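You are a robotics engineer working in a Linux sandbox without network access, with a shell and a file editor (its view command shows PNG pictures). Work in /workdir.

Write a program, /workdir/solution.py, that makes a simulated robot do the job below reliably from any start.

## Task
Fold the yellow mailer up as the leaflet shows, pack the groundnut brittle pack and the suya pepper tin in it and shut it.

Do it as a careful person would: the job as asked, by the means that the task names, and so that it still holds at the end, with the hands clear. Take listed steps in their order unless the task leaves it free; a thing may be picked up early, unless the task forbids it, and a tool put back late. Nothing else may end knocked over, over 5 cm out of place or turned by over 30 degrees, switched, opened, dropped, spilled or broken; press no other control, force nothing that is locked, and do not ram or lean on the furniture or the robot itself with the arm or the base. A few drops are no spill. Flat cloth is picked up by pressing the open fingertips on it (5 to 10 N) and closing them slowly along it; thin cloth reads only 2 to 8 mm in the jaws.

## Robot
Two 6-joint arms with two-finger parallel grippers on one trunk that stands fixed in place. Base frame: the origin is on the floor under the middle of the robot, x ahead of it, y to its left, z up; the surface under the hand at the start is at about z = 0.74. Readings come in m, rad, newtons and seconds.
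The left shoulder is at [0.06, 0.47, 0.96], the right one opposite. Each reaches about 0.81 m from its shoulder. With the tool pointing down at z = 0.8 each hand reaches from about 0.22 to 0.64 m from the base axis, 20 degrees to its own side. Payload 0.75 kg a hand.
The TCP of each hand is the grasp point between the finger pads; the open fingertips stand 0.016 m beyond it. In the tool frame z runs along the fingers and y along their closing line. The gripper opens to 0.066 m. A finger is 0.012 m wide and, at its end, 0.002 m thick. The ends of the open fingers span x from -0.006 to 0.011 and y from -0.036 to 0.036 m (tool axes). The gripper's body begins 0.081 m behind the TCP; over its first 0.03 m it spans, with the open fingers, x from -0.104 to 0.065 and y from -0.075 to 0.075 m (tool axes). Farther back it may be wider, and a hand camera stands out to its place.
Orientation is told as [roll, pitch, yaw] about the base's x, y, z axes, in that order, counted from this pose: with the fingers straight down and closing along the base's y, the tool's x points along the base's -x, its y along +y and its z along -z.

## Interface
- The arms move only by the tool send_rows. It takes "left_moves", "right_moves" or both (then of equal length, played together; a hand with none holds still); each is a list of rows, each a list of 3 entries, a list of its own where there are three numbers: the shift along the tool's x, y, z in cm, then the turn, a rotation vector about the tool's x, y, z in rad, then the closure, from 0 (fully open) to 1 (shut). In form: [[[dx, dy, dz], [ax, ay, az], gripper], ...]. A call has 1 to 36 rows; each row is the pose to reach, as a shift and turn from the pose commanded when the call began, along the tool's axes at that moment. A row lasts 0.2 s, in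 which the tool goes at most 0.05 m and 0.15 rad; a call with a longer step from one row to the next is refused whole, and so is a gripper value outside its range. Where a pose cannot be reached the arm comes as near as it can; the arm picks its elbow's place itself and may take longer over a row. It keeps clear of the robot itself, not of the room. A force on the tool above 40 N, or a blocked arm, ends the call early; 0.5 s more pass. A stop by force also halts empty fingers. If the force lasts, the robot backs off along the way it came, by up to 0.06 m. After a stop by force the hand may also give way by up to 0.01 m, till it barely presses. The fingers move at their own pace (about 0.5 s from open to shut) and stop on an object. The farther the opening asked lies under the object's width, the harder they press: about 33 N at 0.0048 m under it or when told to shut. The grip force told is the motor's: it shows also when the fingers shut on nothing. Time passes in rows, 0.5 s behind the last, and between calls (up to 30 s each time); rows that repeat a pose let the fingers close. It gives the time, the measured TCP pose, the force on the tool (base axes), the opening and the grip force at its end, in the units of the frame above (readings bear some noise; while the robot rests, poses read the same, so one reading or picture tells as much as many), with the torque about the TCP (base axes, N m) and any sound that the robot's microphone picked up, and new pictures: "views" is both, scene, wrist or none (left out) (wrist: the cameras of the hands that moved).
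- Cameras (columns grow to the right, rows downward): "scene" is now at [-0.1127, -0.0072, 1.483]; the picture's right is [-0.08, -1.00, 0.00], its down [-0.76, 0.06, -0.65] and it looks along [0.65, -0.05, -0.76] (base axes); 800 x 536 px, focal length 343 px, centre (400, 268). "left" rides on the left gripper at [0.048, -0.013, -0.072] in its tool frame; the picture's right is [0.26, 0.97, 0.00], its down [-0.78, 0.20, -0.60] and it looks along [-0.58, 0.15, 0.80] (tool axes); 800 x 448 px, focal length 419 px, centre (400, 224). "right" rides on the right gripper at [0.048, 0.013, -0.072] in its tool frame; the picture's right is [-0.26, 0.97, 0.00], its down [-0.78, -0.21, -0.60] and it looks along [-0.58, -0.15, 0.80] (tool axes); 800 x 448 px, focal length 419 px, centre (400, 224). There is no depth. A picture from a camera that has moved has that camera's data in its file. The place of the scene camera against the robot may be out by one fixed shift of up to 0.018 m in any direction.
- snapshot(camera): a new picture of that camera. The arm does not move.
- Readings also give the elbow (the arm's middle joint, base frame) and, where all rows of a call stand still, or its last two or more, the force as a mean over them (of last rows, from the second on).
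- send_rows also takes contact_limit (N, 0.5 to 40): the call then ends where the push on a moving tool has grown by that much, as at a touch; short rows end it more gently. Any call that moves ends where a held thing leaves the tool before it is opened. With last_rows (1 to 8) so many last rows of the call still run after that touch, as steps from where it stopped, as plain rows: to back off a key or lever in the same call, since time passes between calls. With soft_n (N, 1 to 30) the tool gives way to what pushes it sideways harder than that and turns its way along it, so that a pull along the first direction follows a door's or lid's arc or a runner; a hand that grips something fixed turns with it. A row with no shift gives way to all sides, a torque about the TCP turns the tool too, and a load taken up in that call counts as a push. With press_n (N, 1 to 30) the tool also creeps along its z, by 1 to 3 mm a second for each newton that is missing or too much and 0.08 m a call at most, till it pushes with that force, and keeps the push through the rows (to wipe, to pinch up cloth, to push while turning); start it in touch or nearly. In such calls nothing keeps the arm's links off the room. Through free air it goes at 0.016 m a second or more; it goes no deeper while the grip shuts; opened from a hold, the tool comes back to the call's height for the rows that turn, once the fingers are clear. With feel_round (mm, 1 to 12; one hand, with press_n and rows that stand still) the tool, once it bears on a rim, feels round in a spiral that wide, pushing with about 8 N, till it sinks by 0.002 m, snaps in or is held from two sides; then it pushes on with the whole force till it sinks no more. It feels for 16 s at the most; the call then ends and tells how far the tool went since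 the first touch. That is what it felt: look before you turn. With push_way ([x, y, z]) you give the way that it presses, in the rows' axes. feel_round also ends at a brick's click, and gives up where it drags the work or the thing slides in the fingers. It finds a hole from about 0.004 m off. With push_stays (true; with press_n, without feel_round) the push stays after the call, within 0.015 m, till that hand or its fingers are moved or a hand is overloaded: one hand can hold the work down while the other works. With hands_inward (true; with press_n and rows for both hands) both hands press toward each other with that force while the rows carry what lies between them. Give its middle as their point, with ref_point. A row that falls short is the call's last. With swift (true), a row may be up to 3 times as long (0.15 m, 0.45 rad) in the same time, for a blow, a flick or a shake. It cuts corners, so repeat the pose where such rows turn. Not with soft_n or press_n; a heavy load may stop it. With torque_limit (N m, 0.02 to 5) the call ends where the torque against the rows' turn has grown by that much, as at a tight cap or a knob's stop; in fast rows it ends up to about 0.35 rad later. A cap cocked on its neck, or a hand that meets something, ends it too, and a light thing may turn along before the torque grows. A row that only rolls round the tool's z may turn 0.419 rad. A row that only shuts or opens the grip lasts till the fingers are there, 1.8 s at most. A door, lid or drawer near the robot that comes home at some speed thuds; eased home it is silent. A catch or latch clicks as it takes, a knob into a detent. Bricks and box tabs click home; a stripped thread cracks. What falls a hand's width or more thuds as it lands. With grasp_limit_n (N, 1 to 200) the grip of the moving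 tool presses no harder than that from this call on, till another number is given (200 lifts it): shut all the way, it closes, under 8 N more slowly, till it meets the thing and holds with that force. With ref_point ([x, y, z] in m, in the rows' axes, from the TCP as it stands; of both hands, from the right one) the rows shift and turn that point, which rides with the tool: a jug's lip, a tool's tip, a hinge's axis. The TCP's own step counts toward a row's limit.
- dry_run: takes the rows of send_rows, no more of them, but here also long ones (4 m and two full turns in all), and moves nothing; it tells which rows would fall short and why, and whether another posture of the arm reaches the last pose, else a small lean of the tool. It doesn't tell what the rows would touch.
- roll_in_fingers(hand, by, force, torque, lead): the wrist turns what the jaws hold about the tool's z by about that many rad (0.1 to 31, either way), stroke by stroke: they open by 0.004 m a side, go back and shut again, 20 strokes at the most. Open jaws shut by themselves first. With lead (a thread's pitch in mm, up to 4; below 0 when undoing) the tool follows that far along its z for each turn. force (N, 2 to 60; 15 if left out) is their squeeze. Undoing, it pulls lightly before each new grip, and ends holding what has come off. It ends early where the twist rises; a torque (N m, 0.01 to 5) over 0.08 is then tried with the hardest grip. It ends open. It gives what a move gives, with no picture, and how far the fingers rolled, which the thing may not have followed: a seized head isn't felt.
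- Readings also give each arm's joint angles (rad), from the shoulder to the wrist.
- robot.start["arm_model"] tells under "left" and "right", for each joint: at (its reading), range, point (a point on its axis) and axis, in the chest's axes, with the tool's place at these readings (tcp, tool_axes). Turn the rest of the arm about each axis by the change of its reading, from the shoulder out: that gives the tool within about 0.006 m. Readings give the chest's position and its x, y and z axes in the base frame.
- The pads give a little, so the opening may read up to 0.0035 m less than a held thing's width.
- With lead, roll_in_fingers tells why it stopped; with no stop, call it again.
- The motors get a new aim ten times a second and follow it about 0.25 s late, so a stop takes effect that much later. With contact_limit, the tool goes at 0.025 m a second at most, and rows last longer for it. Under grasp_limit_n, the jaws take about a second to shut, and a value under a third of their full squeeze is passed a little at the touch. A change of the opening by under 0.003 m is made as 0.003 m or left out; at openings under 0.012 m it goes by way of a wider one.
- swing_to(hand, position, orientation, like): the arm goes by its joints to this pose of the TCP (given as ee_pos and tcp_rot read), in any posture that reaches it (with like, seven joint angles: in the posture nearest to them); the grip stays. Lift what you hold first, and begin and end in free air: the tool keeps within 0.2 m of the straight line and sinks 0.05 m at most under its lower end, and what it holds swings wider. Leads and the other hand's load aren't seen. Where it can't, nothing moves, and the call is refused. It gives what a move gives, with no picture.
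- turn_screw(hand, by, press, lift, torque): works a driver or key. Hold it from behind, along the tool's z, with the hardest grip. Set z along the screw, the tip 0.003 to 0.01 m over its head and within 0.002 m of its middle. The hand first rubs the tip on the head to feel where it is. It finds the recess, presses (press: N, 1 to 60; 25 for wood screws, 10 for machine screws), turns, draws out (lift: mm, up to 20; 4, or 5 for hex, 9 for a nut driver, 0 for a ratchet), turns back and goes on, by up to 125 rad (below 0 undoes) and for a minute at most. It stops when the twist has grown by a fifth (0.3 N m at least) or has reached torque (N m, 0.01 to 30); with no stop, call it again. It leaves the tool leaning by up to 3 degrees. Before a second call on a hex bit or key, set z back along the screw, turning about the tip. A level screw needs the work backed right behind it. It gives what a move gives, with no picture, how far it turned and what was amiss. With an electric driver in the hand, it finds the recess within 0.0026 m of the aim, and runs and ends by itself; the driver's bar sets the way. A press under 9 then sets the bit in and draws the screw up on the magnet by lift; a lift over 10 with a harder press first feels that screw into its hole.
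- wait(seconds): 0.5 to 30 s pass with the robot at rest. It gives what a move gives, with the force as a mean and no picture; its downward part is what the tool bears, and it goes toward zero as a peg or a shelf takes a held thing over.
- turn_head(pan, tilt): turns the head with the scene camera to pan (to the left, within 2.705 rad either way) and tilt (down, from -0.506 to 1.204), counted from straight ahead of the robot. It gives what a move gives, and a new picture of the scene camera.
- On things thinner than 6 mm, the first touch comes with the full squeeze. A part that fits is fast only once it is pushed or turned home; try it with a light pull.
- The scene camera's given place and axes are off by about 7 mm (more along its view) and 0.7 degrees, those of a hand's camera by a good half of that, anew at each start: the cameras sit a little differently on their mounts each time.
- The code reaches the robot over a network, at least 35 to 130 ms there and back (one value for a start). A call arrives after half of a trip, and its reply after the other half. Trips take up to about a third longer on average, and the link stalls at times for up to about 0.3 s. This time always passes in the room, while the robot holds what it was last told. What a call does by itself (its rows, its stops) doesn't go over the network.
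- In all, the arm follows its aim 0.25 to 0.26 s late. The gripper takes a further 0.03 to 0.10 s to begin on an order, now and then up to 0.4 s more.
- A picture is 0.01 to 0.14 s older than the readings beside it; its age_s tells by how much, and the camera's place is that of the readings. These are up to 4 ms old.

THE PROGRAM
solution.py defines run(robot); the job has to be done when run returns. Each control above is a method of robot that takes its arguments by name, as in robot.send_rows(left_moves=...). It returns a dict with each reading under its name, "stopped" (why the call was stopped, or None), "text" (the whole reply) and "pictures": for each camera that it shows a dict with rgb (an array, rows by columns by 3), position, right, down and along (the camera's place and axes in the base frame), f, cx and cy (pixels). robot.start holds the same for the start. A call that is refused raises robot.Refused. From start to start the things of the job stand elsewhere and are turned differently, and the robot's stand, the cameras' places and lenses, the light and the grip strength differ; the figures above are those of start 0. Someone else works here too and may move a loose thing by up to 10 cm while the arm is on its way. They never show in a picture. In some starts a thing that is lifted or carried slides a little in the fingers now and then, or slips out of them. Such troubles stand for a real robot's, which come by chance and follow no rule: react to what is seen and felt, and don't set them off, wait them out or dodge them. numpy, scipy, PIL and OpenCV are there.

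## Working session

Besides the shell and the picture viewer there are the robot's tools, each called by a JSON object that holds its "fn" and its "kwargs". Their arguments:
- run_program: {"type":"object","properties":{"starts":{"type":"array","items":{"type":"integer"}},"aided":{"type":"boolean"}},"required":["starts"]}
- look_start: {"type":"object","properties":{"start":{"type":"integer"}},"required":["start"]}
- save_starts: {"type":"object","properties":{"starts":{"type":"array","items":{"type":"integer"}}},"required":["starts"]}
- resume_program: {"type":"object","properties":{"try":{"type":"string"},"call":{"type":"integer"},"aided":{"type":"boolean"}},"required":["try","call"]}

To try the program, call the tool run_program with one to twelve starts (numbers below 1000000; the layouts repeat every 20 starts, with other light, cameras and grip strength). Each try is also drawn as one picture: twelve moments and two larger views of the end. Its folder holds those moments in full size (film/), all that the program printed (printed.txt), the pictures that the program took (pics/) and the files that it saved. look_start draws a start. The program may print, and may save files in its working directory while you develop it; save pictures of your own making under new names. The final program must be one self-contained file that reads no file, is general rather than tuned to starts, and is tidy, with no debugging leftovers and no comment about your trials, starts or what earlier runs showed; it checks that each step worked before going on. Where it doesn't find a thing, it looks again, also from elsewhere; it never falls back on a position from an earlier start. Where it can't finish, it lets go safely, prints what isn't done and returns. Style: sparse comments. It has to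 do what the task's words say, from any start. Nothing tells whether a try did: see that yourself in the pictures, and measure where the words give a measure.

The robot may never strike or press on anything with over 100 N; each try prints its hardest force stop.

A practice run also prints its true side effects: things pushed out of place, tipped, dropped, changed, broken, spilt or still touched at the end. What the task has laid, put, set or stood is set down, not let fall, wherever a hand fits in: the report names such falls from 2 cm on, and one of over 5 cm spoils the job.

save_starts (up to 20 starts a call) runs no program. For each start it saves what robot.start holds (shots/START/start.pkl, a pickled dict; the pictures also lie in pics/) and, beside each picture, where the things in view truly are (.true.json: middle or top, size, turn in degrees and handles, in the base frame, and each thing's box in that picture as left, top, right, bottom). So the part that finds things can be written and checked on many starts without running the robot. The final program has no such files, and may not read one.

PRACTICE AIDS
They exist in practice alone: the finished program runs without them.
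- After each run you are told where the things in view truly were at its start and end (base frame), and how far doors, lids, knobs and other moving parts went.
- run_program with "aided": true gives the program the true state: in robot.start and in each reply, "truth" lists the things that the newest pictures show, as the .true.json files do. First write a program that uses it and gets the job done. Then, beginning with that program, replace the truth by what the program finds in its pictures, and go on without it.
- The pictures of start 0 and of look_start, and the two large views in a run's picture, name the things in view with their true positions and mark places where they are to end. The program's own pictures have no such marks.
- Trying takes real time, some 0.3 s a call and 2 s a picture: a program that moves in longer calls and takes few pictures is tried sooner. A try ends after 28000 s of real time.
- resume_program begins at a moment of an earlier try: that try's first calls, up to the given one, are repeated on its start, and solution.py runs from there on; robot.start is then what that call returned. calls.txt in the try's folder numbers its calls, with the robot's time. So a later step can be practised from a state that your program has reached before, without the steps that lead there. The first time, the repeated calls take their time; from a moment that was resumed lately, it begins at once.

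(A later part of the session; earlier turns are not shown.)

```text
truly, at the end (base frame, m): yellow mailer right wall top middle [0.369, -0.089, 0.807], turned to 83.2 degrees (shut 90.0, open 0.0); yellow mailer left wall top middle [0.37, 0.101, 0.807], turned to 80.8 degrees (shut 90.0, open 0.0); yellow mailer right outer wall middle [0.369, -0.093, 0.774], turned to 89.6 degrees (shut 90.0, open 0.0); yellow mailer right lid wing middle [0.37, -0.082, 0.78], turned to 89.1 degrees (shut 90.0, open 0.0); yellow mailer left outer wall middle [0.37, 0.104, 0.774], turned to 89.6 degrees (shut 90.0, open 0.0); yellow mailer right inner wall middle [0.369, -0.086, 0.775], turned to 96.1 degrees (shut 90.0, open 0.0); yellow mailer left lid wing middle [0.371, 0.093, 0.78], turned to 89.1 degrees (shut 90.0, open 0.0); yellow mailer left inner wall middle [0.37, 0.097, 0.776], turned to 98.5 degrees (shut 90.0, open 0.0); yellow mailer lid middle [0.37, 0.006, 0.804], turned to 91.5 degrees (shut 90.0, open 0.0); yellow mailer front wall middle [0.31, 0.006, 0.774], turned to 89.4 degrees (shut 90.0, open 0.0); yellow mailer tuck flap middle [0.313, 0.006, 0.773], turned to 88.1 degrees (shut 90.0, open 0.0); yellow mailer back wall middle [0.428, 0.005, 0.774], turned to 90.8 degrees (shut 90.0, open 0.0)
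truly, parts that move: yellow mailer right front ear turns from 90 (shut) to 0 (open) degrees: -0 at the start, -26.3 to 170.2 on the way, 89.5 at the end; yellow mailer right outer wall turns from 90 (shut) to 0 (open) degrees: -0 at the start, -0 to 90.4 on the way, 89.6 at the end; yellow mailer right wall top turns from 90 (shut) to 0 (open) degrees: 0 at the start, -0.1 to 98.3 on the way, 83.2 at the end; yellow mailer front wall turns from 90 (shut) to 0 (open) degrees: 0 at the start, 0 to 147.4 on the way, 89.4 at the end; yellow mailer right inner wall turns from 90 (shut) to 0 (open) degrees: 0 at the start, 0 to 109.5 on the way, 96.1 at the end; yellow mailer right back ear turns from 90 (shut) to 0 (open) degrees: 0 at the start, 0 to 165.4 on the way, 89.5 at the end; yellow mailer back wall turns from 90 (shut) to 0 (open) degrees: -0 at the start, -0 to 92.3 on the way, 90.8 at the end; yellow mailer left outer wall turns from 90 (shut) to 0 (open) degrees: -0 at the start, -0.1 to 90.4 on the way, 89.6 at the end
The mailer is folded, packed and shut.

start 232: the program ran to its end; ended at 651 s after 230 calls; force stops 0; side effects: none; picture: runs/099_start232/film.png
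truly, at the start (base frame, m): yellow mailer middle [0.306, 0.016, 0.741], turned -81.0 degrees; groundnut brittle pack middle [0.485, -0.273, 0.749], turned -5.0 degrees; yellow mailer inside top [0.309, 0.016, 0.743], turned -81.0 degrees; suya pepper tin middle [0.513, 0.244, 0.749], turned 33.0 degrees; yellow mailer right outer wall middle [0.327, -0.114, 0.741], turned to -0.0 degrees (shut 90.0, open 0.0); yellow mailer right wall top middle [0.333, -0.149, 0.741], turned to 0.0 degrees (shut 90.0, open 0.0); yellow mailer left back ear middle [0.375, 0.15, 0.741], turned to 0.0 degrees (shut 90.0, open 0.0); yellow mailer right inner wall middle [0.339, -0.184, 0.741], turned to 0.0 degrees (shut 90.0, open 0.0); yellow mailer right back ear middle [0.414, -0.089, 0.741], turned to 0.0 degrees (shut 90.0, open 0.0); yellow mailer right front ear middle [0.236, -0.119, 0.741], turned to -0.0 degrees (shut 90.0, open 0.0); yellow mailer left outer wall middle [0.284, 0.145, 0.741], turned to -0.0 degrees (shut 90.0, open 0.0); yellow mailer left lid wing middle [0.467, 0.155, 0.741], turned to 0.0 degrees (shut 90.0, open 0.0); yellow mailer left wall top middle [0.278, 0.18, 0.741], turned to 0.0 degrees (shut 90.0, open 0.0); yellow mailer left inner wall middle [0.273, 0.215, 0.741], turned to 0.0 degrees (shut 90.0, open 0.0); yellow mailer back wall middle [0.396, 0.031, 0.741], turned to -0.0 degrees (shut 90.0, open 0.0); yellow mailer front wall middle [0.216, 0.001, 0.741], turned to 0.0 degrees (shut 90.0, open 0.0)
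truly, at the end (base frame, m): yellow mailer left wall top middle [0.373, 0.092, 0.807], turned to 83.2 degrees (shut 90.0, open 0.0); yellow mailer right wall top middle [0.375, -0.098, 0.807], turned to 80.7 degrees (shut 90.0, open 0.0); yellow mailer left outer wall middle [0.373, 0.096, 0.774], turned to 89.6 degrees (shut 90.0, open 0.0); yellow mailer right outer wall middle [0.375, -0.101, 0.774], turned to 89.6 degrees (shut 90.0, open 0.0); yellow mailer left lid wing middle [0.374, 0.085, 0.78], turned to 89.1 degrees (shut 90.0, open 0.0); yellow mailer right lid wing middle [0.376, -0.09, 0.78], turned to 89.1 degrees (shut 90.0, open 0.0); yellow mailer left inner wall middle [0.373, 0.089, 0.775], turned to 96.2 degrees (shut 90.0, open 0.0); yellow mailer right inner wall middle [0.375, -0.094, 0.776], turned to 98.6 degrees (shut 90.0, open 0.0); yellow mailer lid middle [0.374, -0.003, 0.804], turned to 91.5 degrees (shut 90.0, open 0.0); yellow mailer front wall middle [0.315, -0.004, 0.774], turned to 89.4 degrees (shut 90.0, open 0.0); yellow mailer tuck flap middle [0.318, -0.004, 0.773], turned to 88.1 degrees (shut 90.0, open 0.0); yellow mailer back wall middle [0.432, -0.002, 0.774], turned to 90.8 degrees (shut 90.0, open 0.0)
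truly, parts that move: yellow mailer right outer wall turns from 90 (shut) to 0 (open) degrees: -0 at the start, -0.2 to 90.4 on the way, 89.6 at the end; yellow mailer right wall top turns from 90 (shut) to 0 (open) degrees: 0 at the start, 0 to 99.4 on the way, 80.7 at the end; yellow mailer left back ear turns from 90 (shut) to 0 (open) degrees: 0 at the start, 0 to 167.4 on the way, 89.5 at the end; yellow mailer right inner wall turns from 90 (shut) to 0 (open) degrees: 0 at the start, 0 to 109 on the way, 98.6 at the end; yellow mailer right back ear turns from 90 (shut) to 0 (open) degrees: 0 at the start, 0 to 164.8 on the way, 89.5 at the end; yellow mailer right front ear turns from 90 (shut) to 0 (open) degrees: -0 at the start, -28.5 to 169.9 on the way, 89.5 at the end; yellow mailer left outer wall turns from 90 (shut) to 0 (open) degrees: -0 at the start, -0 to 90.4 on the way, 89.6 at the end; yellow mailer left lid wing turns from 90 (shut) to 0 (open) degrees: 0 at the start, -3.9 to 92.1 on the way, 89.1 at the end
The mailer is folded, packed and shut.

start 233: the program ran to its end; ended at 706 s after 258 calls; force stops 0; side effects: none; picture: runs/099_start233/film.png
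truly, at the start (base frame, m): yellow mailer middle [0.322, -0.103, 0.741], turned -76.0 degrees; groundnut brittle pack middle [0.568, -0.33, 0.749], turned -158.0 degrees; yellow mailer inside top [0.326, -0.102, 0.743], turned -76.0 degrees; suya pepper tin middle [0.473, 0.302, 0.749], turned 154.0 degrees; yellow mailer right inner wall middle [0.37, -0.299, 0.741], turned to 0.0 degrees (shut 90.0, open 0.0); yellow mailer right wall top middle [0.362, -0.265, 0.741], turned to 0.0 degrees (shut 90.0, open 0.0); yellow mailer right outer wall middle [0.353, -0.23, 0.741], turned to -0.0 degrees (shut 90.0, open 0.0); yellow mailer left inner wall middle [0.274, 0.093, 0.741], turned to 0.0 degrees (shut 90.0, open 0.0); yellow mailer left wall top middle [0.282, 0.059, 0.741], turned to 0.0 degrees (shut 90.0, open 0.0); yellow mailer left back ear middle [0.381, 0.036, 0.741], turned to 0.0 degrees (shut 90.0, open 0.0); yellow mailer left outer wall middle [0.291, 0.024, 0.741], turned to -0.0 degrees (shut 90.0, open 0.0); yellow mailer right back ear middle [0.439, -0.199, 0.741], turned to 0.0 degrees (shut 90.0, open 0.0); yellow mailer right front ear middle [0.264, -0.242, 0.741], turned to -0.0 degrees (shut 90.0, open 0.0); yellow mailer left lid wing middle [0.472, 0.048, 0.741], turned to 0.0 degrees (shut 90.0, open 0.0); yellow mailer left front ear middle [0.206, -0.007, 0.741], turned to -0.0 degrees (shut 90.0, open 0.0); yellow mailer right lid wing middle [0.525, -0.168, 0.741], turned to 0.0 degrees (shut 90.0, open 0.0)
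truly, at the end (base frame, m): yellow mailer right wall top middle [0.377, -0.096, 0.807], turned to 83.8 degrees (shut 90.0, open 0.0); yellow mailer left wall top middle [0.375, 0.095, 0.807], turned to 81.0 degrees (shut 90.0, open 0.0); yellow mailer right outer wall middle [0.377, -0.099, 0.774], turned to 89.6 degrees (shut 90.0, open 0.0); yellow mailer right lid wing middle [0.378, -0.088, 0.78], turned to 89.1 degrees (shut 90.0, open 0.0); yellow mailer right inner wall middle [0.377, -0.092, 0.775], turned to 95.5 degrees (shut 90.0, open 0.0); yellow mailer left outer wall middle [0.375, 0.098, 0.774], turned to 89.6 degrees (shut 90.0, open 0.0); yellow mailer left lid wing middle [0.376, 0.087, 0.78], turned to 89.1 degrees (shut 90.0, open 0.0); yellow mailer left inner wall middle [0.375, 0.091, 0.776], turned to 98.3 degrees (shut 90.0, open 0.0); yellow mailer lid middle [0.377, -0.001, 0.804], turned to 91.5 degrees (shut 90.0, open 0.0); yellow mailer front wall middle [0.317, -0.001, 0.774], turned to 89.4 degrees (shut 90.0, open 0.0); yellow mailer tuck flap middle [0.32, -0.001, 0.773], turned to 88.1 degrees (shut 90.0, open 0.0); yellow mailer back wall middle [0.435, 0.0, 0.774], turned to 90.8 degrees (shut 90.0, open 0.0); leaflet middle [0.749, 0.297, 0.873], turned -80.0 degrees
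truly, parts that move: yellow mailer right inner wall turns from 90 (shut) to 0 (open) degrees: 0 at the start, 0 to 109.7 on the way, 95.5 at the end; yellow mailer right wall top turns from 90 (shut) to 0 (open) degrees: 0 at the start, -0.1 to 98.4 on the way, 83.8 at the end; yellow mailer right outer wall turns from 90 (shut) to 0 (open) degrees: -0 at the start, -0 to 90.4 on the way, 89.6 at the end; yellow mailer left inner wall turns from 90 (shut) to 0 (open) degrees: 0 at the start, 0 to 105.8 on the way, 98.3 at the end; yellow mailer left wall top turns from 90 (shut) to 0 (open) degrees: 0 at the start, -0.1 to 98.7 on the way, 81 at the end; yellow mailer left back ear turns from 90 (shut) to 0 (open) degrees: 0 at the start, 0 to 169.2 on the way, 89.5 at the end; yellow mailer left outer wall turns from 90 (shut) to 0 (open) degrees: -0 at the start, -0 to 90.4 on the way, 89.6 at the end; yellow mailer right back ear turns from 90 (shut) to 0 (open) degrees: 0 at the start, 0 to 165.6 on the way, 89.5 at the end
The mailer is folded, packed and shut.

start 235: the program ran to its end; ended at 739 s after 267 calls; force stops 0; side effects: none; picture: runs/099_start235/film.png
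truly, at the start (base frame, m): yellow mailer middle [0.342, -0.041, 0.741], turned -114.0 degrees; groundnut brittle pack middle [0.462, -0.335, 0.749], turned -27.0 degrees; yellow mailer inside top [0.346, -0.043, 0.743], turned -114.0 degrees; suya pepper tin middle [0.566, 0.099, 0.749], turned -145.0 degrees; yellow mailer right back ear middle [0.375, -0.189, 0.741], turned to 0.0 degrees (shut 90.0, open 0.0); yellow mailer right outer wall middle [0.289, -0.16, 0.741], turned to -0.0 degrees (shut 90.0, open 0.0); yellow mailer right lid wing middle [0.463, -0.217, 0.741], turned to 0.0 degrees (shut 90.0, open 0.0); yellow mailer right wall top middle [0.274, -0.193, 0.741], turned to 0.0 degrees (shut 90.0, open 0.0); yellow mailer right inner wall middle [0.259, -0.225, 0.741], turned to 0.0 degrees (shut 90.0, open 0.0); yellow mailer back wall middle [0.426, -0.079, 0.741], turned to -0.0 degrees (shut 90.0, open 0.0); yellow mailer lid middle [0.508, -0.116, 0.741], turned to -0.0 degrees (shut 90.0, open 0.0); yellow mailer right front ear middle [0.21, -0.114, 0.741], turned to -0.0 degrees (shut 90.0, open 0.0); yellow mailer tuck flap middle [0.586, -0.151, 0.741], turned to -0.0 degrees (shut 90.0, open 0.0); yellow mailer front wall middle [0.259, -0.004, 0.741], turned to 0.0 degrees (shut 90.0, open 0.0); yellow mailer left back ear middle [0.475, 0.032, 0.741], turned to 0.0 degrees (shut 90.0, open 0.0); yellow mailer left lid wing middle [0.554, -0.015, 0.741], turned to 0.0 degrees (shut 90.0, open 0.0)
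truly, at the end (base frame, m): yellow mailer right wall top middle [0.374, -0.094, 0.807], turned to 82.5 degrees (shut 90.0, open 0.0); yellow mailer left wall top middle [0.37, 0.096, 0.807], turned to 81.1 degrees (shut 90.0, open 0.0); yellow mailer right outer wall middle [0.374, -0.097, 0.774], turned to 89.6 degrees (shut 90.0, open 0.0); yellow mailer left outer wall middle [0.37, 0.1, 0.774], turned to 89.6 degrees (shut 90.0, open 0.0); yellow mailer right lid wing middle [0.375, -0.086, 0.78], turned to 89.1 degrees (shut 90.0, open 0.0); yellow mailer left lid wing middle [0.371, 0.088, 0.78], turned to 89.1 degrees (shut 90.0, open 0.0); yellow mailer right inner wall middle [0.374, -0.09, 0.775], turned to 96.8 degrees (shut 90.0, open 0.0); yellow mailer left inner wall middle [0.37, 0.092, 0.776], turned to 98.2 degrees (shut 90.0, open 0.0); yellow mailer lid middle [0.372, 0.001, 0.804], turned to 91.3 degrees (shut 90.0, open 0.0); yellow mailer front wall middle [0.313, 0.0, 0.774], turned to 89.3 degrees (shut 90.0, open 0.0); yellow mailer tuck flap middle [0.316, 0.0, 0.773], turned to 88.3 degrees (shut 90.0, open 0.0); yellow mailer back wall middle [0.43, 0.002, 0.774], turned to 91.0 degrees (shut 90.0, open 0.0)
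truly, parts that move: yellow mailer right back ear turns from 90 (shut) to 0 (open) degrees: 0 at the start, 0 to 168.6 on the way, 89.5 at the end; yellow mailer right outer wall turns from 90 (shut) to 0 (open) degrees: -0 at the start, -0 to 90.4 on the way, 89.6 at the end; yellow mailer right lid wing turns from 90 (shut) to 0 (open) degrees: 0 at the start, 0 to 91 on the way, 89.1 at the end; yellow mailer right wall top turns from 90 (shut) to 0 (open) degrees: 0 at the start, -0.1 to 98.1 on the way, 82.5 at the end; yellow mailer right inner wall turns from 90 (shut) to 0 (open) degrees: 0 at the start, 0 to 109.1 on the way, 96.8 at the end; yellow mailer back wall turns from 90 (shut) to 0 (open) degrees: -0 at the start, -0 to 91.6 on the way, 91 at the end; yellow mailer lid turns from 90 (shut) to 0 (open) degrees: -0 at the start, -29.5 to 91.3 on the way, 91.3 at the end; yellow mailer right front ear turns from 90 (shut) to 0 (open) degrees: -0 at the start, -19.3 to 169 on the way, 89.5 at the end
The mailer is folded, packed and shut.

start 236: the program ran to its end; ended at 694 s after 248 calls; force stops 0; side effects: none; picture: runs/099_start236/film.png
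truly, at the start (base frame, m): yellow mailer middle [0.309, 0.01, 0.741], turned -66.0 degrees; groundnut brittle pack middle [0.477, -0.31, 0.749], turned 0.0 degrees; yellow mailer inside top [0.312, 0.012, 0.743], turned -66.0 degrees; suya pepper tin middle [0.512, 0.336, 0.749], turned 81.0 degrees; yellow mailer left back ear middle [0.341, 0.157, 0.741], turned to 0.0 degrees (shut 90.0, open 0.0); yellow mailer left outer wall middle [0.255, 0.129, 0.741], turned to -0.0 degrees (shut 90.0, open 0.0); yellow mailer left wall top middle [0.24, 0.162, 0.741], turned to 0.0 degrees (shut 90.0, open 0.0); yellow mailer back wall middle [0.392, 0.047, 0.741], turned to -0.0 degrees (shut 90.0, open 0.0); yellow mailer left lid wing middle [0.429, 0.186, 0.741], turned to 0.0 degrees (shut 90.0, open 0.0); yellow mailer left inner wall middle [0.226, 0.194, 0.741], turned to 0.0 degrees (shut 90.0, open 0.0); yellow mailer right front ear middle [0.276, -0.138, 0.741], turned to -0.0 degrees (shut 90.0, open 0.0); yellow mailer front wall middle [0.225, -0.028, 0.741], turned to 0.0 degrees (shut 90.0, open 0.0); yellow mailer lid middle [0.474, 0.084, 0.741], turned to -0.0 degrees (shut 90.0, open 0.0); yellow mailer right outer wall middle [0.362, -0.11, 0.741], turned to -0.0 degrees (shut 90.0, open 0.0); yellow mailer right wall top middle [0.377, -0.142, 0.741], turned to 0.0 degrees (shut 90.0, open 0.0); yellow mailer right inner wall middle [0.391, -0.174, 0.741], turned to 0.0 degrees (shut 90.0, open 0.0)
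truly, at the end (base frame, m): yellow mailer right wall top middle [0.369, -0.099, 0.807], turned to 80.4 degrees (shut 90.0, open 0.0); yellow mailer left wall top middle [0.367, 0.091, 0.807], turned to 83.0 degrees (shut 90.0, open 0.0); yellow mailer right outer wall middle [0.369, -0.103, 0.774], turned to 89.6 degrees (shut 90.0, open 0.0); yellow mailer left outer wall middle [0.367, 0.094, 0.774], turned to 89.6 degrees (shut 90.0, open 0.0); yellow mailer right lid wing middle [0.37, -0.092, 0.78], turned to 89.1 degrees (shut 90.0, open 0.0); yellow mailer right inner wall middle [0.369, -0.096, 0.776], turned to 98.9 degrees (shut 90.0, open 0.0); yellow mailer left lid wing middle [0.368, 0.083, 0.78], turned to 89.1 degrees (shut 90.0, open 0.0); yellow mailer left inner wall middle [0.367, 0.087, 0.775], turned to 96.3 degrees (shut 90.0, open 0.0); yellow mailer lid middle [0.369, -0.004, 0.804], turned to 91.5 degrees (shut 90.0, open 0.0); yellow mailer front wall middle [0.309, -0.005, 0.774], turned to 89.4 degrees (shut 90.0, open 0.0); yellow mailer tuck flap middle [0.312, -0.005, 0.773], turned to 88.1 degrees (shut 90.0, open 0.0); yellow mailer back wall middle [0.427, -0.004, 0.774], turned to 90.8 degrees (shut 90.0, open 0.0); leaflet middle [0.736, 0.336, 0.873], turned -92.0 degrees
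truly, parts that move: yellow mailer left back ear turns from 90 (shut) to 0 (open) degrees: 0 at the start, 0 to 164.5 on the way, 89.5 at the end; yellow mailer left outer wall turns from 90 (shut) to 0 (open) degrees: -0 at the start, -0 to 90.4 on the way, 89.6 at the end; yellow mailer left wall top turns from 90 (shut) to 0 (open) degrees: 0 at the start, -0.1 to 98.2 on the way, 83 at the end; yellow mailer back wall turns from 90 (shut) to 0 (open) degrees: -0 at the start, -0.1 to 92.3 on the way, 90.8 at the end; yellow mailer left lid wing turns from 90 (shut) to 0 (open) degrees: 0 at the start, -3.5 to 90.4 on the way, 89.1 at the end; yellow mailer left inner wall turns from 90 (shut) to 0 (open) degrees: 0 at the start, 0 to 109.6 on the way, 96.3 at the end; yellow mailer right front ear turns from 90 (shut) to 0 (open) degrees: -0 at the start, -21.7 to 169.7 on the way, 89.5 at the end; yellow mailer front wall turns from 90 (shut) to 0 (open) degrees: 0 at the start, 0 to 145.7 on the way, 89.4 at the end
The mailer is folded, packed and shut.

start 237: the program ran to its end; ended at 755 s after 273 calls; force stops 1, the hardest at 40 N; side effects: none; picture: runs/099_start237/film.png
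truly, at the start (base frame, m): yellow mailer middle [0.357, -0.089, 0.741], turned -101.0 degrees; groundnut brittle pack middle [0.55, -0.298, 0.749], turned -146.0 degrees; yellow mailer inside top [0.361, -0.09, 0.743], turned -101.0 degrees; suya pepper tin middle [0.383, 0.213, 0.749], turned -62.0 degrees; yellow mailer left inner wall middle [0.397, 0.109, 0.741], turned to 0.0 degrees (shut 90.0, open 0.0); yellow mailer left wall top middle [0.39, 0.075, 0.741], turned to 0.0 degrees (shut 90.0, open 0.0); yellow mailer left front ear middle [0.292, 0.047, 0.741], turned to -0.0 degrees (shut 90.0, open 0.0); yellow mailer left outer wall middle [0.383, 0.039, 0.741], turned to -0.0 degrees (shut 90.0, open 0.0); yellow mailer right outer wall middle [0.332, -0.218, 0.741], turned to -0.0 degrees (shut 90.0, open 0.0); yellow mailer right wall top middle [0.325, -0.253, 0.741], turned to 0.0 degrees (shut 90.0, open 0.0); yellow mailer right back ear middle [0.422, -0.226, 0.741], turned to 0.0 degrees (shut 90.0, open 0.0); yellow mailer right inner wall middle [0.318, -0.287, 0.741], turned to 0.0 degrees (shut 90.0, open 0.0); yellow mailer right front ear middle [0.245, -0.191, 0.741], turned to -0.0 degrees (shut 90.0, open 0.0); yellow mailer back wall middle [0.447, -0.107, 0.741], turned to -0.0 degrees (shut 90.0, open 0.0); yellow mailer left back ear middle [0.469, 0.012, 0.741], turned to 0.0 degrees (shut 90.0, open 0.0); yellow mailer right lid wing middle [0.514, -0.233, 0.741], turned to 0.0 degrees (shut 90.0, open 0.0)
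truly, at the end (base frame, m): yellow mailer left wall top middle [0.375, 0.093, 0.807], turned to 80.4 degrees (shut 90.0, open 0.0); yellow mailer right wall top middle [0.376, -0.097, 0.807], turned to 82.4 degrees (shut 90.0, open 0.0); yellow mailer left outer wall middle [0.375, 0.097, 0.774], turned to 89.7 degrees (shut 90.0, open 0.0); yellow mailer left lid wing middle [0.376, 0.086, 0.78], turned to 89.1 degrees (shut 90.0, open 0.0); yellow mailer left inner wall middle [0.375, 0.09, 0.776], turned to 98.9 degrees (shut 90.0, open 0.0); yellow mailer right outer wall middle [0.376, -0.1, 0.774], turned to 89.6 degrees (shut 90.0, open 0.0); yellow mailer right lid wing middle [0.377, -0.089, 0.78], turned to 89.1 degrees (shut 90.0, open 0.0); yellow mailer right inner wall middle [0.376, -0.093, 0.775], turned to 96.9 degrees (shut 90.0, open 0.0); yellow mailer lid middle [0.376, -0.002, 0.804], turned to 91.2 degrees (shut 90.0, open 0.0); yellow mailer front wall middle [0.316, -0.002, 0.774], turned to 89.3 degrees (shut 90.0, open 0.0); yellow mailer tuck flap middle [0.319, -0.002, 0.773], turned to 88.4 degrees (shut 90.0, open 0.0); yellow mailer back wall middle [0.434, -0.001, 0.774], turned to 91.1 degrees (shut 90.0, open 0.0); leaflet middle [0.776, 0.164, 0.873], turned -90.0 degrees
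truly, parts that move: yellow mailer left inner wall turns from 90 (shut) to 0 (open) degrees: 0 at the start, 0 to 106.1 on the way, 98.9 at the end; yellow mailer left wall top turns from 90 (shut) to 0 (open) degrees: 0 at the start, -0.1 to 98.5 on the way, 80.4 at the end; yellow mailer left front ear turns from 90 (shut) to 0 (open) degrees: -0 at the start, -39 to 170.3 on the way, 89.5 at the end; yellow mailer left outer wall turns from 90 (shut) to 0 (open) degrees: -0 at the start, -0.1 to 90.4 on the way, 89.7 at the end; yellow mailer right outer wall turns from 90 (shut) to 0 (open) degrees: -0 at the start, -0 to 90.4 on the way, 89.6 at the end; yellow mailer right wall top turns from 90 (shut) to 0 (open) degrees: 0 at the start, -0.1 to 98.3 on the way, 82.4 at the end; yellow mailer right back ear turns from 90 (shut) to 0 (open) degrees: 0 at the start, 0 to 168.2 on the way, 89.5 at the end; yellow mailer right inner wall turns from 90 (shut) to 0 (open) degrees: 0 at the start, 0 to 105.7 on the way, 96.9 at the end
The mailer is folded, packed and shut.

start 239: the program ran to its end; ended at 710 s after 255 calls; force stops 0; side effects: none; picture: runs/099_start239/film.png
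truly, at the start (base frame, m): yellow mailer middle [0.349, -0.115, 0.741], turned -93.0 degrees; groundnut brittle pack middle [0.602, -0.315, 0.749], turned 176.0 degrees; yellow mailer inside top [0.353, -0.115, 0.743], turned -93.0 degrees; suya pepper tin middle [0.492, 0.174, 0.749], turned -12.0 degrees; yellow mailer right inner wall middle [0.34, -0.317, 0.741], turned to 0.0 degrees (shut 90.0, open 0.0); yellow mailer right wall top middle [0.342, -0.282, 0.741], turned to 0.0 degrees (shut 90.0, open 0.0); yellow mailer right back ear middle [0.434, -0.24, 0.741], turned to 0.0 degrees (shut 90.0, open 0.0); yellow mailer right outer wall middle [0.343, -0.246, 0.741], turned to -0.0 degrees (shut 90.0, open 0.0); yellow mailer right lid wing middle [0.526, -0.234, 0.741], turned to 0.0 degrees (shut 90.0, open 0.0); yellow mailer left front ear middle [0.265, 0.01, 0.741], turned to -0.0 degrees (shut 90.0, open 0.0); yellow mailer left wall top middle [0.357, 0.052, 0.741], turned to 0.0 degrees (shut 90.0, open 0.0); yellow mailer left inner wall middle [0.358, 0.087, 0.741], turned to 0.0 degrees (shut 90.0, open 0.0); yellow mailer left outer wall middle [0.355, 0.016, 0.741], turned to -0.0 degrees (shut 90.0, open 0.0); yellow mailer right front ear middle [0.254, -0.232, 0.741], turned to -0.0 degrees (shut 90.0, open 0.0); yellow mailer back wall middle [0.441, -0.119, 0.741], turned to -0.0 degrees (shut 90.0, open 0.0); yellow mailer front wall middle [0.258, -0.111, 0.741], turned to 0.0 degrees (shut 90.0, open 0.0)
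truly, at the end (base frame, m): yellow mailer right wall top middle [0.371, -0.099, 0.807], turned to 84.0 degrees (shut 90.0, open 0.0); yellow mailer left wall top middle [0.368, 0.092, 0.807], turned to 81.0 degrees (shut 90.0, open 0.0); yellow mailer right outer wall middle [0.371, -0.102, 0.774], turned to 89.6 degrees (shut 90.0, open 0.0); yellow mailer right lid wing middle [0.372, -0.091, 0.78], turned to 89.1 degrees (shut 90.0, open 0.0); yellow mailer right inner wall middle [0.371, -0.095, 0.775], turned to 95.3 degrees (shut 90.0, open 0.0); yellow mailer left outer wall middle [0.368, 0.095, 0.774], turned to 89.6 degrees (shut 90.0, open 0.0); yellow mailer left lid wing middle [0.369, 0.084, 0.78], turned to 89.1 degrees (shut 90.0, open 0.0); yellow mailer left inner wall middle [0.368, 0.088, 0.776], turned to 98.3 degrees (shut 90.0, open 0.0); yellow mailer lid middle [0.37, -0.004, 0.804], turned to 91.3 degrees (shut 90.0, open 0.0); yellow mailer front wall middle [0.31, -0.005, 0.774], turned to 89.4 degrees (shut 90.0, open 0.0); yellow mailer tuck flap middle [0.313, -0.005, 0.773], turned to 88.3 degrees (shut 90.0, open 0.0); yellow mailer back wall middle [0.428, -0.002, 0.774], turned to 91.0 degrees (shut 90.0, open 0.0); leaflet middle [0.776, 0.239, 0.873], turned -81.0 degrees
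truly, parts that move: yellow mailer right inner wall turns from 90 (shut) to 0 (open) degrees: 0 at the start, 0 to 108 on the way, 95.3 at the end; yellow mailer right wall top turns from 90 (shut) to 0 (open) degrees: 0 at the start, -0.1 to 98.3 on the way, 84 at the end; yellow mailer right back ear turns from 90 (shut) to 0 (open) degrees: 0 at the start, 0 to 164.3 on the way, 89.5 at the end; yellow mailer right outer wall turns from 90 (shut) to 0 (open) degrees: -0 at the start, -0 to 90.4 on the way, 89.6 at the end; yellow mailer right lid wing turns from 90 (shut) to 0 (open) degrees: 0 at the start, -3.5 to 91.2 on the way, 89.1 at the end; yellow mailer left front ear turns from 90 (shut) to 0 (open) degrees: -0 at the start, -29.8 to 170.2 on the way, 89.5 at the end; yellow mailer left wall top turns from 90 (shut) to 0 (open) degrees: 0 at the start, -0.1 to 98.4 on the way, 81 at the end; yellow mailer left inner wall turns from 90 (shut) to 0 (open) degrees: 0 at the start, 0 to 109.3 on the way, 98.3 at the end
The mailer is folded, packed and shut.
```

```bash
cd /workdir && python3 sm.py 099 | sed 's/S S/S/g; s/in in/in/g' | cut -c1-420
```

```text
099_start205 |1@12 T T |2@36 S S S |3@52 pry spat over |4@78 ears ears |5@115 S back scoop roll seat |6@171 scoop roll seat |7@196 T T |8@218 wings tuck in |9@246
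099_start206 |1@12 T T |2@36 S |3@42 pry spat over |4@68 ears ears |5@104 back scoop roll seat [!side out of reach] [!the side wall is not rolled in] |6@156 shift scoop roll seat |7@188 T T |8@210 wings tuck in |9@238
099_start220 |1@12 T T |2@36 S S |3@47 pry spat over |4@73 ears ears |5@109 back scoop roll seat |6@160 scoop roll seat |7@185 T T |8@207 wings tuck carry in |9@239
099_start226 |1@12 T T [!the groundnut brittle pack has] T |2@45 S |3@51 pry spat over |4@78 ears S ears |5@119 back [!the back wall does not stay up] back scoop roll seat |6@204 scoop roll seat |7@229 T T |8@251 wings tuck in |9@279
099_start230 |1@12 T T |2@36 S |3@42 pry spat over |4@68 ears S ears |5@109 back scoop roll seat |6@160 scoop roll seat |7@185 T T |8@207 wings tuck in |9@235
099_start231 |1@12 T T |2@36 S |3@42 pry pry pry spat over |4@80 ears S ears |5@121 back scoop roll seat |6@172 scoop roll seat |7@197 T T |8@219 wings tuck in |9@247
099_start232 |1@12 T T |2@36 S |3@42 pry spat over |4@68 ears ears |5@104 back scoop roll seat |6@155 scoop roll seat |7@180 T T |8@202 wings tuck in |9@230
099_start233 |1@12 T T |2@36 S |3@42 pry spat over |4@68 ears ears |5@104 S back scoop roll seat |6@164 shift scoop roll seat |7@196 T T [!stopped in row 7 (right hand):] T |8@230 wings tuck in |9@258
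099_start235 |1@12 T T |2@36 S |3@42 pry spat over |4@68 ears ears S ears ears |5@137 back scoop roll seat |6@185 scoop roll seat |7@210 shift T T |8@239 wings tuck in |9@267
099_start236 |1@12 T T |2@36 S |3@42 pry spat over |4@68 ears ears ears |5@117 S back scoop roll seat |6@173 scoop roll seat |7@198 T T |8@220 wings tuck in |9@248
099_start237 |1@12 T T |2@36 S S |3@47 pry spat over [!stopped in row 26 (right hand)] S <q0.81 d0.4,5.1> S over |4@90 ears ears ears |5@140 back scoop roll seat |6@191 shift scoop roll seat |7@223 T T |8@245 wings tuck in |9@273
099_start239 |1@12 T T |2@36 S |3@42 pry spat over |4@68 ears S ears |5@110 back scoop roll seat |6@161 shift scoop roll seat |7@193 T T [!stopped in row 8 (right hand):] T |8@227 wings tuck in |9@255
```

```bash
cd /workdir && ls && wc -l src/*.py && ./lgs 099_start233 | head -80
```

```text
K.pkl
b3_old.py
build.py
cal2.py
ce.py
core1.py
dk.py
e1.py
e2.py
e3.py
e4.py
ed.py
exp.py
fin.py
final_a.py
fing.py
g1.py
g2.py
kin.py
lg
lgs
lib.py
lk.py
lk2.py
lk3.py
lk4.out
lk4.py
m1.png
m2.png
mk.py
mock.py
mont.py
o1.py
o2.py
o3.py
old
opt.py
p1.py
pics
rect.py
runs
s1.txt
s2.txt
sh.py
shots
sm.py
solution.py
src
src_088
src_prewrap
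st.py
start0
stiff.py
stiff2.py
sweep.py
sweep2.py
t1.py
t2.py
t3.py
t4.py
t5.py
t6.py
t7.py
tcal.py
tfit.py
tmpl.pkl
tref.py
tz.py
wrap.py
x.py
x1.py
x2.py
   316 src/a_core.py
   179 src/b2_fit.py
    80 src/b3_goods.py
   284 src/b_vision.py
   145 src/c_task.py
   498 src/d_fold.py
   140 src/dbg.py
   354 src/e_pack.py
    26 src/f_run.py
  2022 total
1 survey:3   
2 survey:3   
blank 0.86863077 [328. -88. -75.]
4 survey:8   
5 survey:8   
6 survey:8   
7 survey:8   
8 survey:8   
9 survey:8   
10 survey:8   
blank 0.86838925 [328. -88. -75.]
mount [ 48.45 -15.73 -72.89] 1.0
mount [ 52.01  15.67 -70.72] 1.0
cal [1.33 0.75 1.02 0.92 0.95 2.05 0.88 1.48 0.78 1.33 0.7  1.65 1.67 1.38] [-1.83 -0.09  0.21  1.1   0.68 -0.07 -0.3  -0.11 -0.42 -0.52 -0.2   0.1  -1.04 -0.13 -0.13  1.43  0.29 -0.72  0.19  0.15 -0.
cal [1.32 0.75 1.01 0.92 0.95 2.01 0.89 1.48 0.78 1.33 0.7  1.66 1.67 1.39] [-1.83 -0.1   0.21  1.1   0.68 -0.07 -0.3  -0.11 -0.41 -0.52 -0.21  0.1  -1.04 -0.13 -0.14  1.43  0.29 -0.72  0.19  0.15 -0.
surveyed [ 319.45 -100.75  -76.16] err [-2.55  2.25 -0.16] head [-11.47   0.08   0.25  -0.58  -0.2   -0.75] [array([-0.84, -0.05,  0.15,  1.89,  1.17, -0.17]), array([-0.48, -0.06, -0.09,  2.45,  0.5 
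== checkpoint 1 call 12 t 31.7 clicks 0
  locate  tin [471. 304.   0.] share 0.92 d(0.8 -0.4 0) z0 tilt0
  locate pack [ 566. -327.   22.] share 0.57 d(0.7 0.6 0) z0 tilt0
  locate  tin [471. 304.   0.] share 0.93 d(0.8 -0.4 0) z0 tilt0
16 take_up:6 |L p(-380 266 122) e(-1 1 2) F(-4 -6 0) w66   
17 take_up:7 |L p(-381 266 67) e(-2 1 1) F(1 1 3) w66   
  take_up  tin [468. 303.   0.] share 0.83 d(-2.2 -1.4 0) z0 tilt0
18 take_up:15 |L p(-357 239 6) e(-1 -2 -0) F(0 1 3) w66   
19 take_up:16 |L p(-357 239 5) e(-1 -2 -1) F(-1 -3 5) w51   
20 set_down:7 |L p(-521 210 16) e(-1 -1 0) F(0 1 3) w51   
21 set_down:10 |L p(-521 211 5) e(-1 -0 -1) F(-0 -3 5) w51   
22 set_down:12 |L p(-521 210 4) e(-1 -1 -2) F(1 1 2) w64   
23 set_down:13 |L p(-522 212 113) e(-1 1 2) F(0 0 -4) w64   
  locate  tin [402. 456.  70.] share 0.90 d(1.0 -1.7 0) z0 tilt0
25 handle:2 |L p(-413 114 194) e(3 1 4) F(-0 -0 -4) w64   
  locate pack [ 566. -327.   22.] share 0.59 d(0.2 0.6 1) z0 tilt0
27 take_up:6 |R p(284 154 123) e(1 -1 3) F(0 -9 -1) w66   
28 take_up:7 |R p(284 156 68) e(1 0 2) F(-0 1 4) w66   
  take_up pack [ 568. -325.   22.] share 0.75 d(2.2 2.6 0) z0 tilt0
29 take_up:15 |R p(278 185 3) e(0 -2 -3) F(1 -4 2) w66   
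30 take_up:16 |R p(278 186 1) e(0 -1 -5) F(1 2 4) w43   
31 set_down:7 |R p(362 -7 15) e(-1 -1 -1) F(0 2 2) w43   
32 set_down:10 |R p(363 -11 3) e(-0 -4 -3) F(-1 -3 0) w43   
33 set_down:12 |R p(363 -10 3) e(0 -4 -3) F(1 1 2) w55   
34 set_down:13 |R p(365 -4 112) e(1 2 1) F(-1 -0 -4) w55   
  locate pack [ 394. -456. -157.] share 0.72 d(0.5 1.3 1) z0 tilt0
36 handle:2 |R p(226 -44 190) e(1 1 0) F(0 0 -5) w64   
== checkpoint 2 call 36 t 75.3 clicks 0
goal [355.77   0.   -90.  ]
38 slide:16 |L p(-131 -1 12) e(-0 -1 -1) F(1 -0 3) w0 |R p(129 -2 11) e(-2 -2 -1) F(-0 1 3) w0   
  look1 r0 q0.92 o0.98 (320 -101 -76) d(0.2 0.3 -0.0) 
39 slide:19 |L p(-132 -2 3) e(-1 -2 -1) F(3 -0 13) w0 |R p(130 -4 3) e(-1 -3 -2) F(-0 -2 12) w0   
40 drag:6 |L p(-229 98 3) e(-4 -5 -2) F(6 -1 8) w0 |R p(34 32 2) e(9 4 -2) F(10 -6 16) w0   # M(362 -4 741)y-88 t0 
41 slide:22 |L p(-148 7 32) e(-3 -3 -2) F(0 0 -5) w0 |R p(114 1 36) e(-2 1 2) F(-3 2 -5) w0   # M(363 -2 742)y-88 t0 
  look1 r0 q0.97 o0.97 (360 -0 -89) d(0.7 -0.9 -0.4) 
== checkpoint 3 call 42 t 89.2 clicks 0
43 pin:4 |L p(-20 -36 138) e(0 -1 1) F(-6 -5 1) w0   
44 pin:6 |L p(11 -34 14) e(1 1 2) F(-6 -4 3) w0   
45 pin:7 |L p(12 -35 5) e(2 -0 1) F(-6 -3 28) w0   # M(363 -3 741)y-88 t0 
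46 catch_edge:5 |R p(157 -86 9) e(1 0 1) F(-1 2 3) w66   
47 catch_edge:6 |R p(149 -87 -1) e(1 -1 -1) F(10 -1 8) w66   
48 pry_front_ear:5 |R p(138 -87 33) e(0 -1 -2) F(5 -2 -4) w66   # rfe=39 
49 pry_front_ear:6 |R p(158 -85 34) e(-1 1 -1) F(-6 4 -4) w66   # rfe=14 
  look2 r0 q0.95 o0.97 (359 -2 -89) d(0.7 -1.1 -0.5) rfe=14/14
50 raise_front_wall:13 |R p(161 -90 5) e(1 0 -1) F(2 -3 4) w66   
51 raise_front_wall:14 |R p(107 -106 4) e(3 2 -1) F(6 -3 4) w66   # rfe=30 
52 raise_front_wall:15 |R p(92 -104 10) e(8 4 -3) F(16 -7 -2) w66   # M(364 -3 741)y-89 t0 F=14 rfe=36 
53 raise_front_wall:18 |R p(83 -59 50) e(1 2 -2) F(4 -9 3) w66 |L p(10 -33 5) e(1 2 1) F(-3 2 26) w0   # M(364 -2 741)y-89 t0 F=92 rfe=17 
54 raise_front_wall:20 |R p(177 -107 34) e(2 -3 1) F(-3 4 -6) w66   # F=45 
55 raise_front_wall:25 |R p(136 -69 52) e(2 0 1) F(2 -5 3) w66   
56 raise_front_wall:26 |R p(135 -95 24) e(3 1 0) F(1 3 4) w66   # F=29 rfe=-2 
57 raise_front_wall:27 |R p(170 -46 72) e(-0 1 -2) F(-0 -1 -5) w66   # F=34 rfe=6 
58 unpin:2 |L p(-59 -1 112) e(-1 1 1) F(5 5 -3) w0   # M(364 -2 742)y-89 t0 
  look1 r0 q0.97 o0.97 (361 -0 -89) d(0.5 -0.3 -0.1) F=34/34 rfe=6/6
60 pin:4 |L p(-24 64 113) e(1 -0 1) F(-4 -6 1) w0   
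61 pin:6 |L p(15 77 14) e(-0 3 2) F(-7 -6 2) w0   
62 pin:7 |L p(17 77 6) e(2 3 1) F(1 2 17) w0   
63 crease_front_wall:8 |R p(24 -129 26) e(0 -0 3) F(-1 1 3) w0   
64 crease_front_wall:12 |R p(13 -23 33) e(-11 -9 5) F(3 -8 12) w0 |L p(16 77 5) e(1 3 0) F(-5 -2 18) w0   # M(365 -2 741)y-90 t0 F=142 lfe=-10 rfe=-10 rt=1 
66 crease_front_wall:18 |R p(25 -95 100) e(1 1 1) F(-1 0 -5) w0   # M(365 -2 742)y-90 t0 F=88 lfe=-11 rfe=-6 
67 unpin:2 |L p(-60 89 110) e(1 0 1) F(5 8 -3) w0   # M(363 -1 742)y-90 t0 
  look1 r0 q0.96 o0.97 (362 1 -90) d(-0.0 1.1 0.6) F=89/88 rfe=-6/-6 lfe=-10/-11
== checkpoint 4 call 68 t 181.5 clicks 0
69 clamp_front_wall:5 |L p(-57 -62 132) e(2 0 1) F(-5 -4 1) w36   
```

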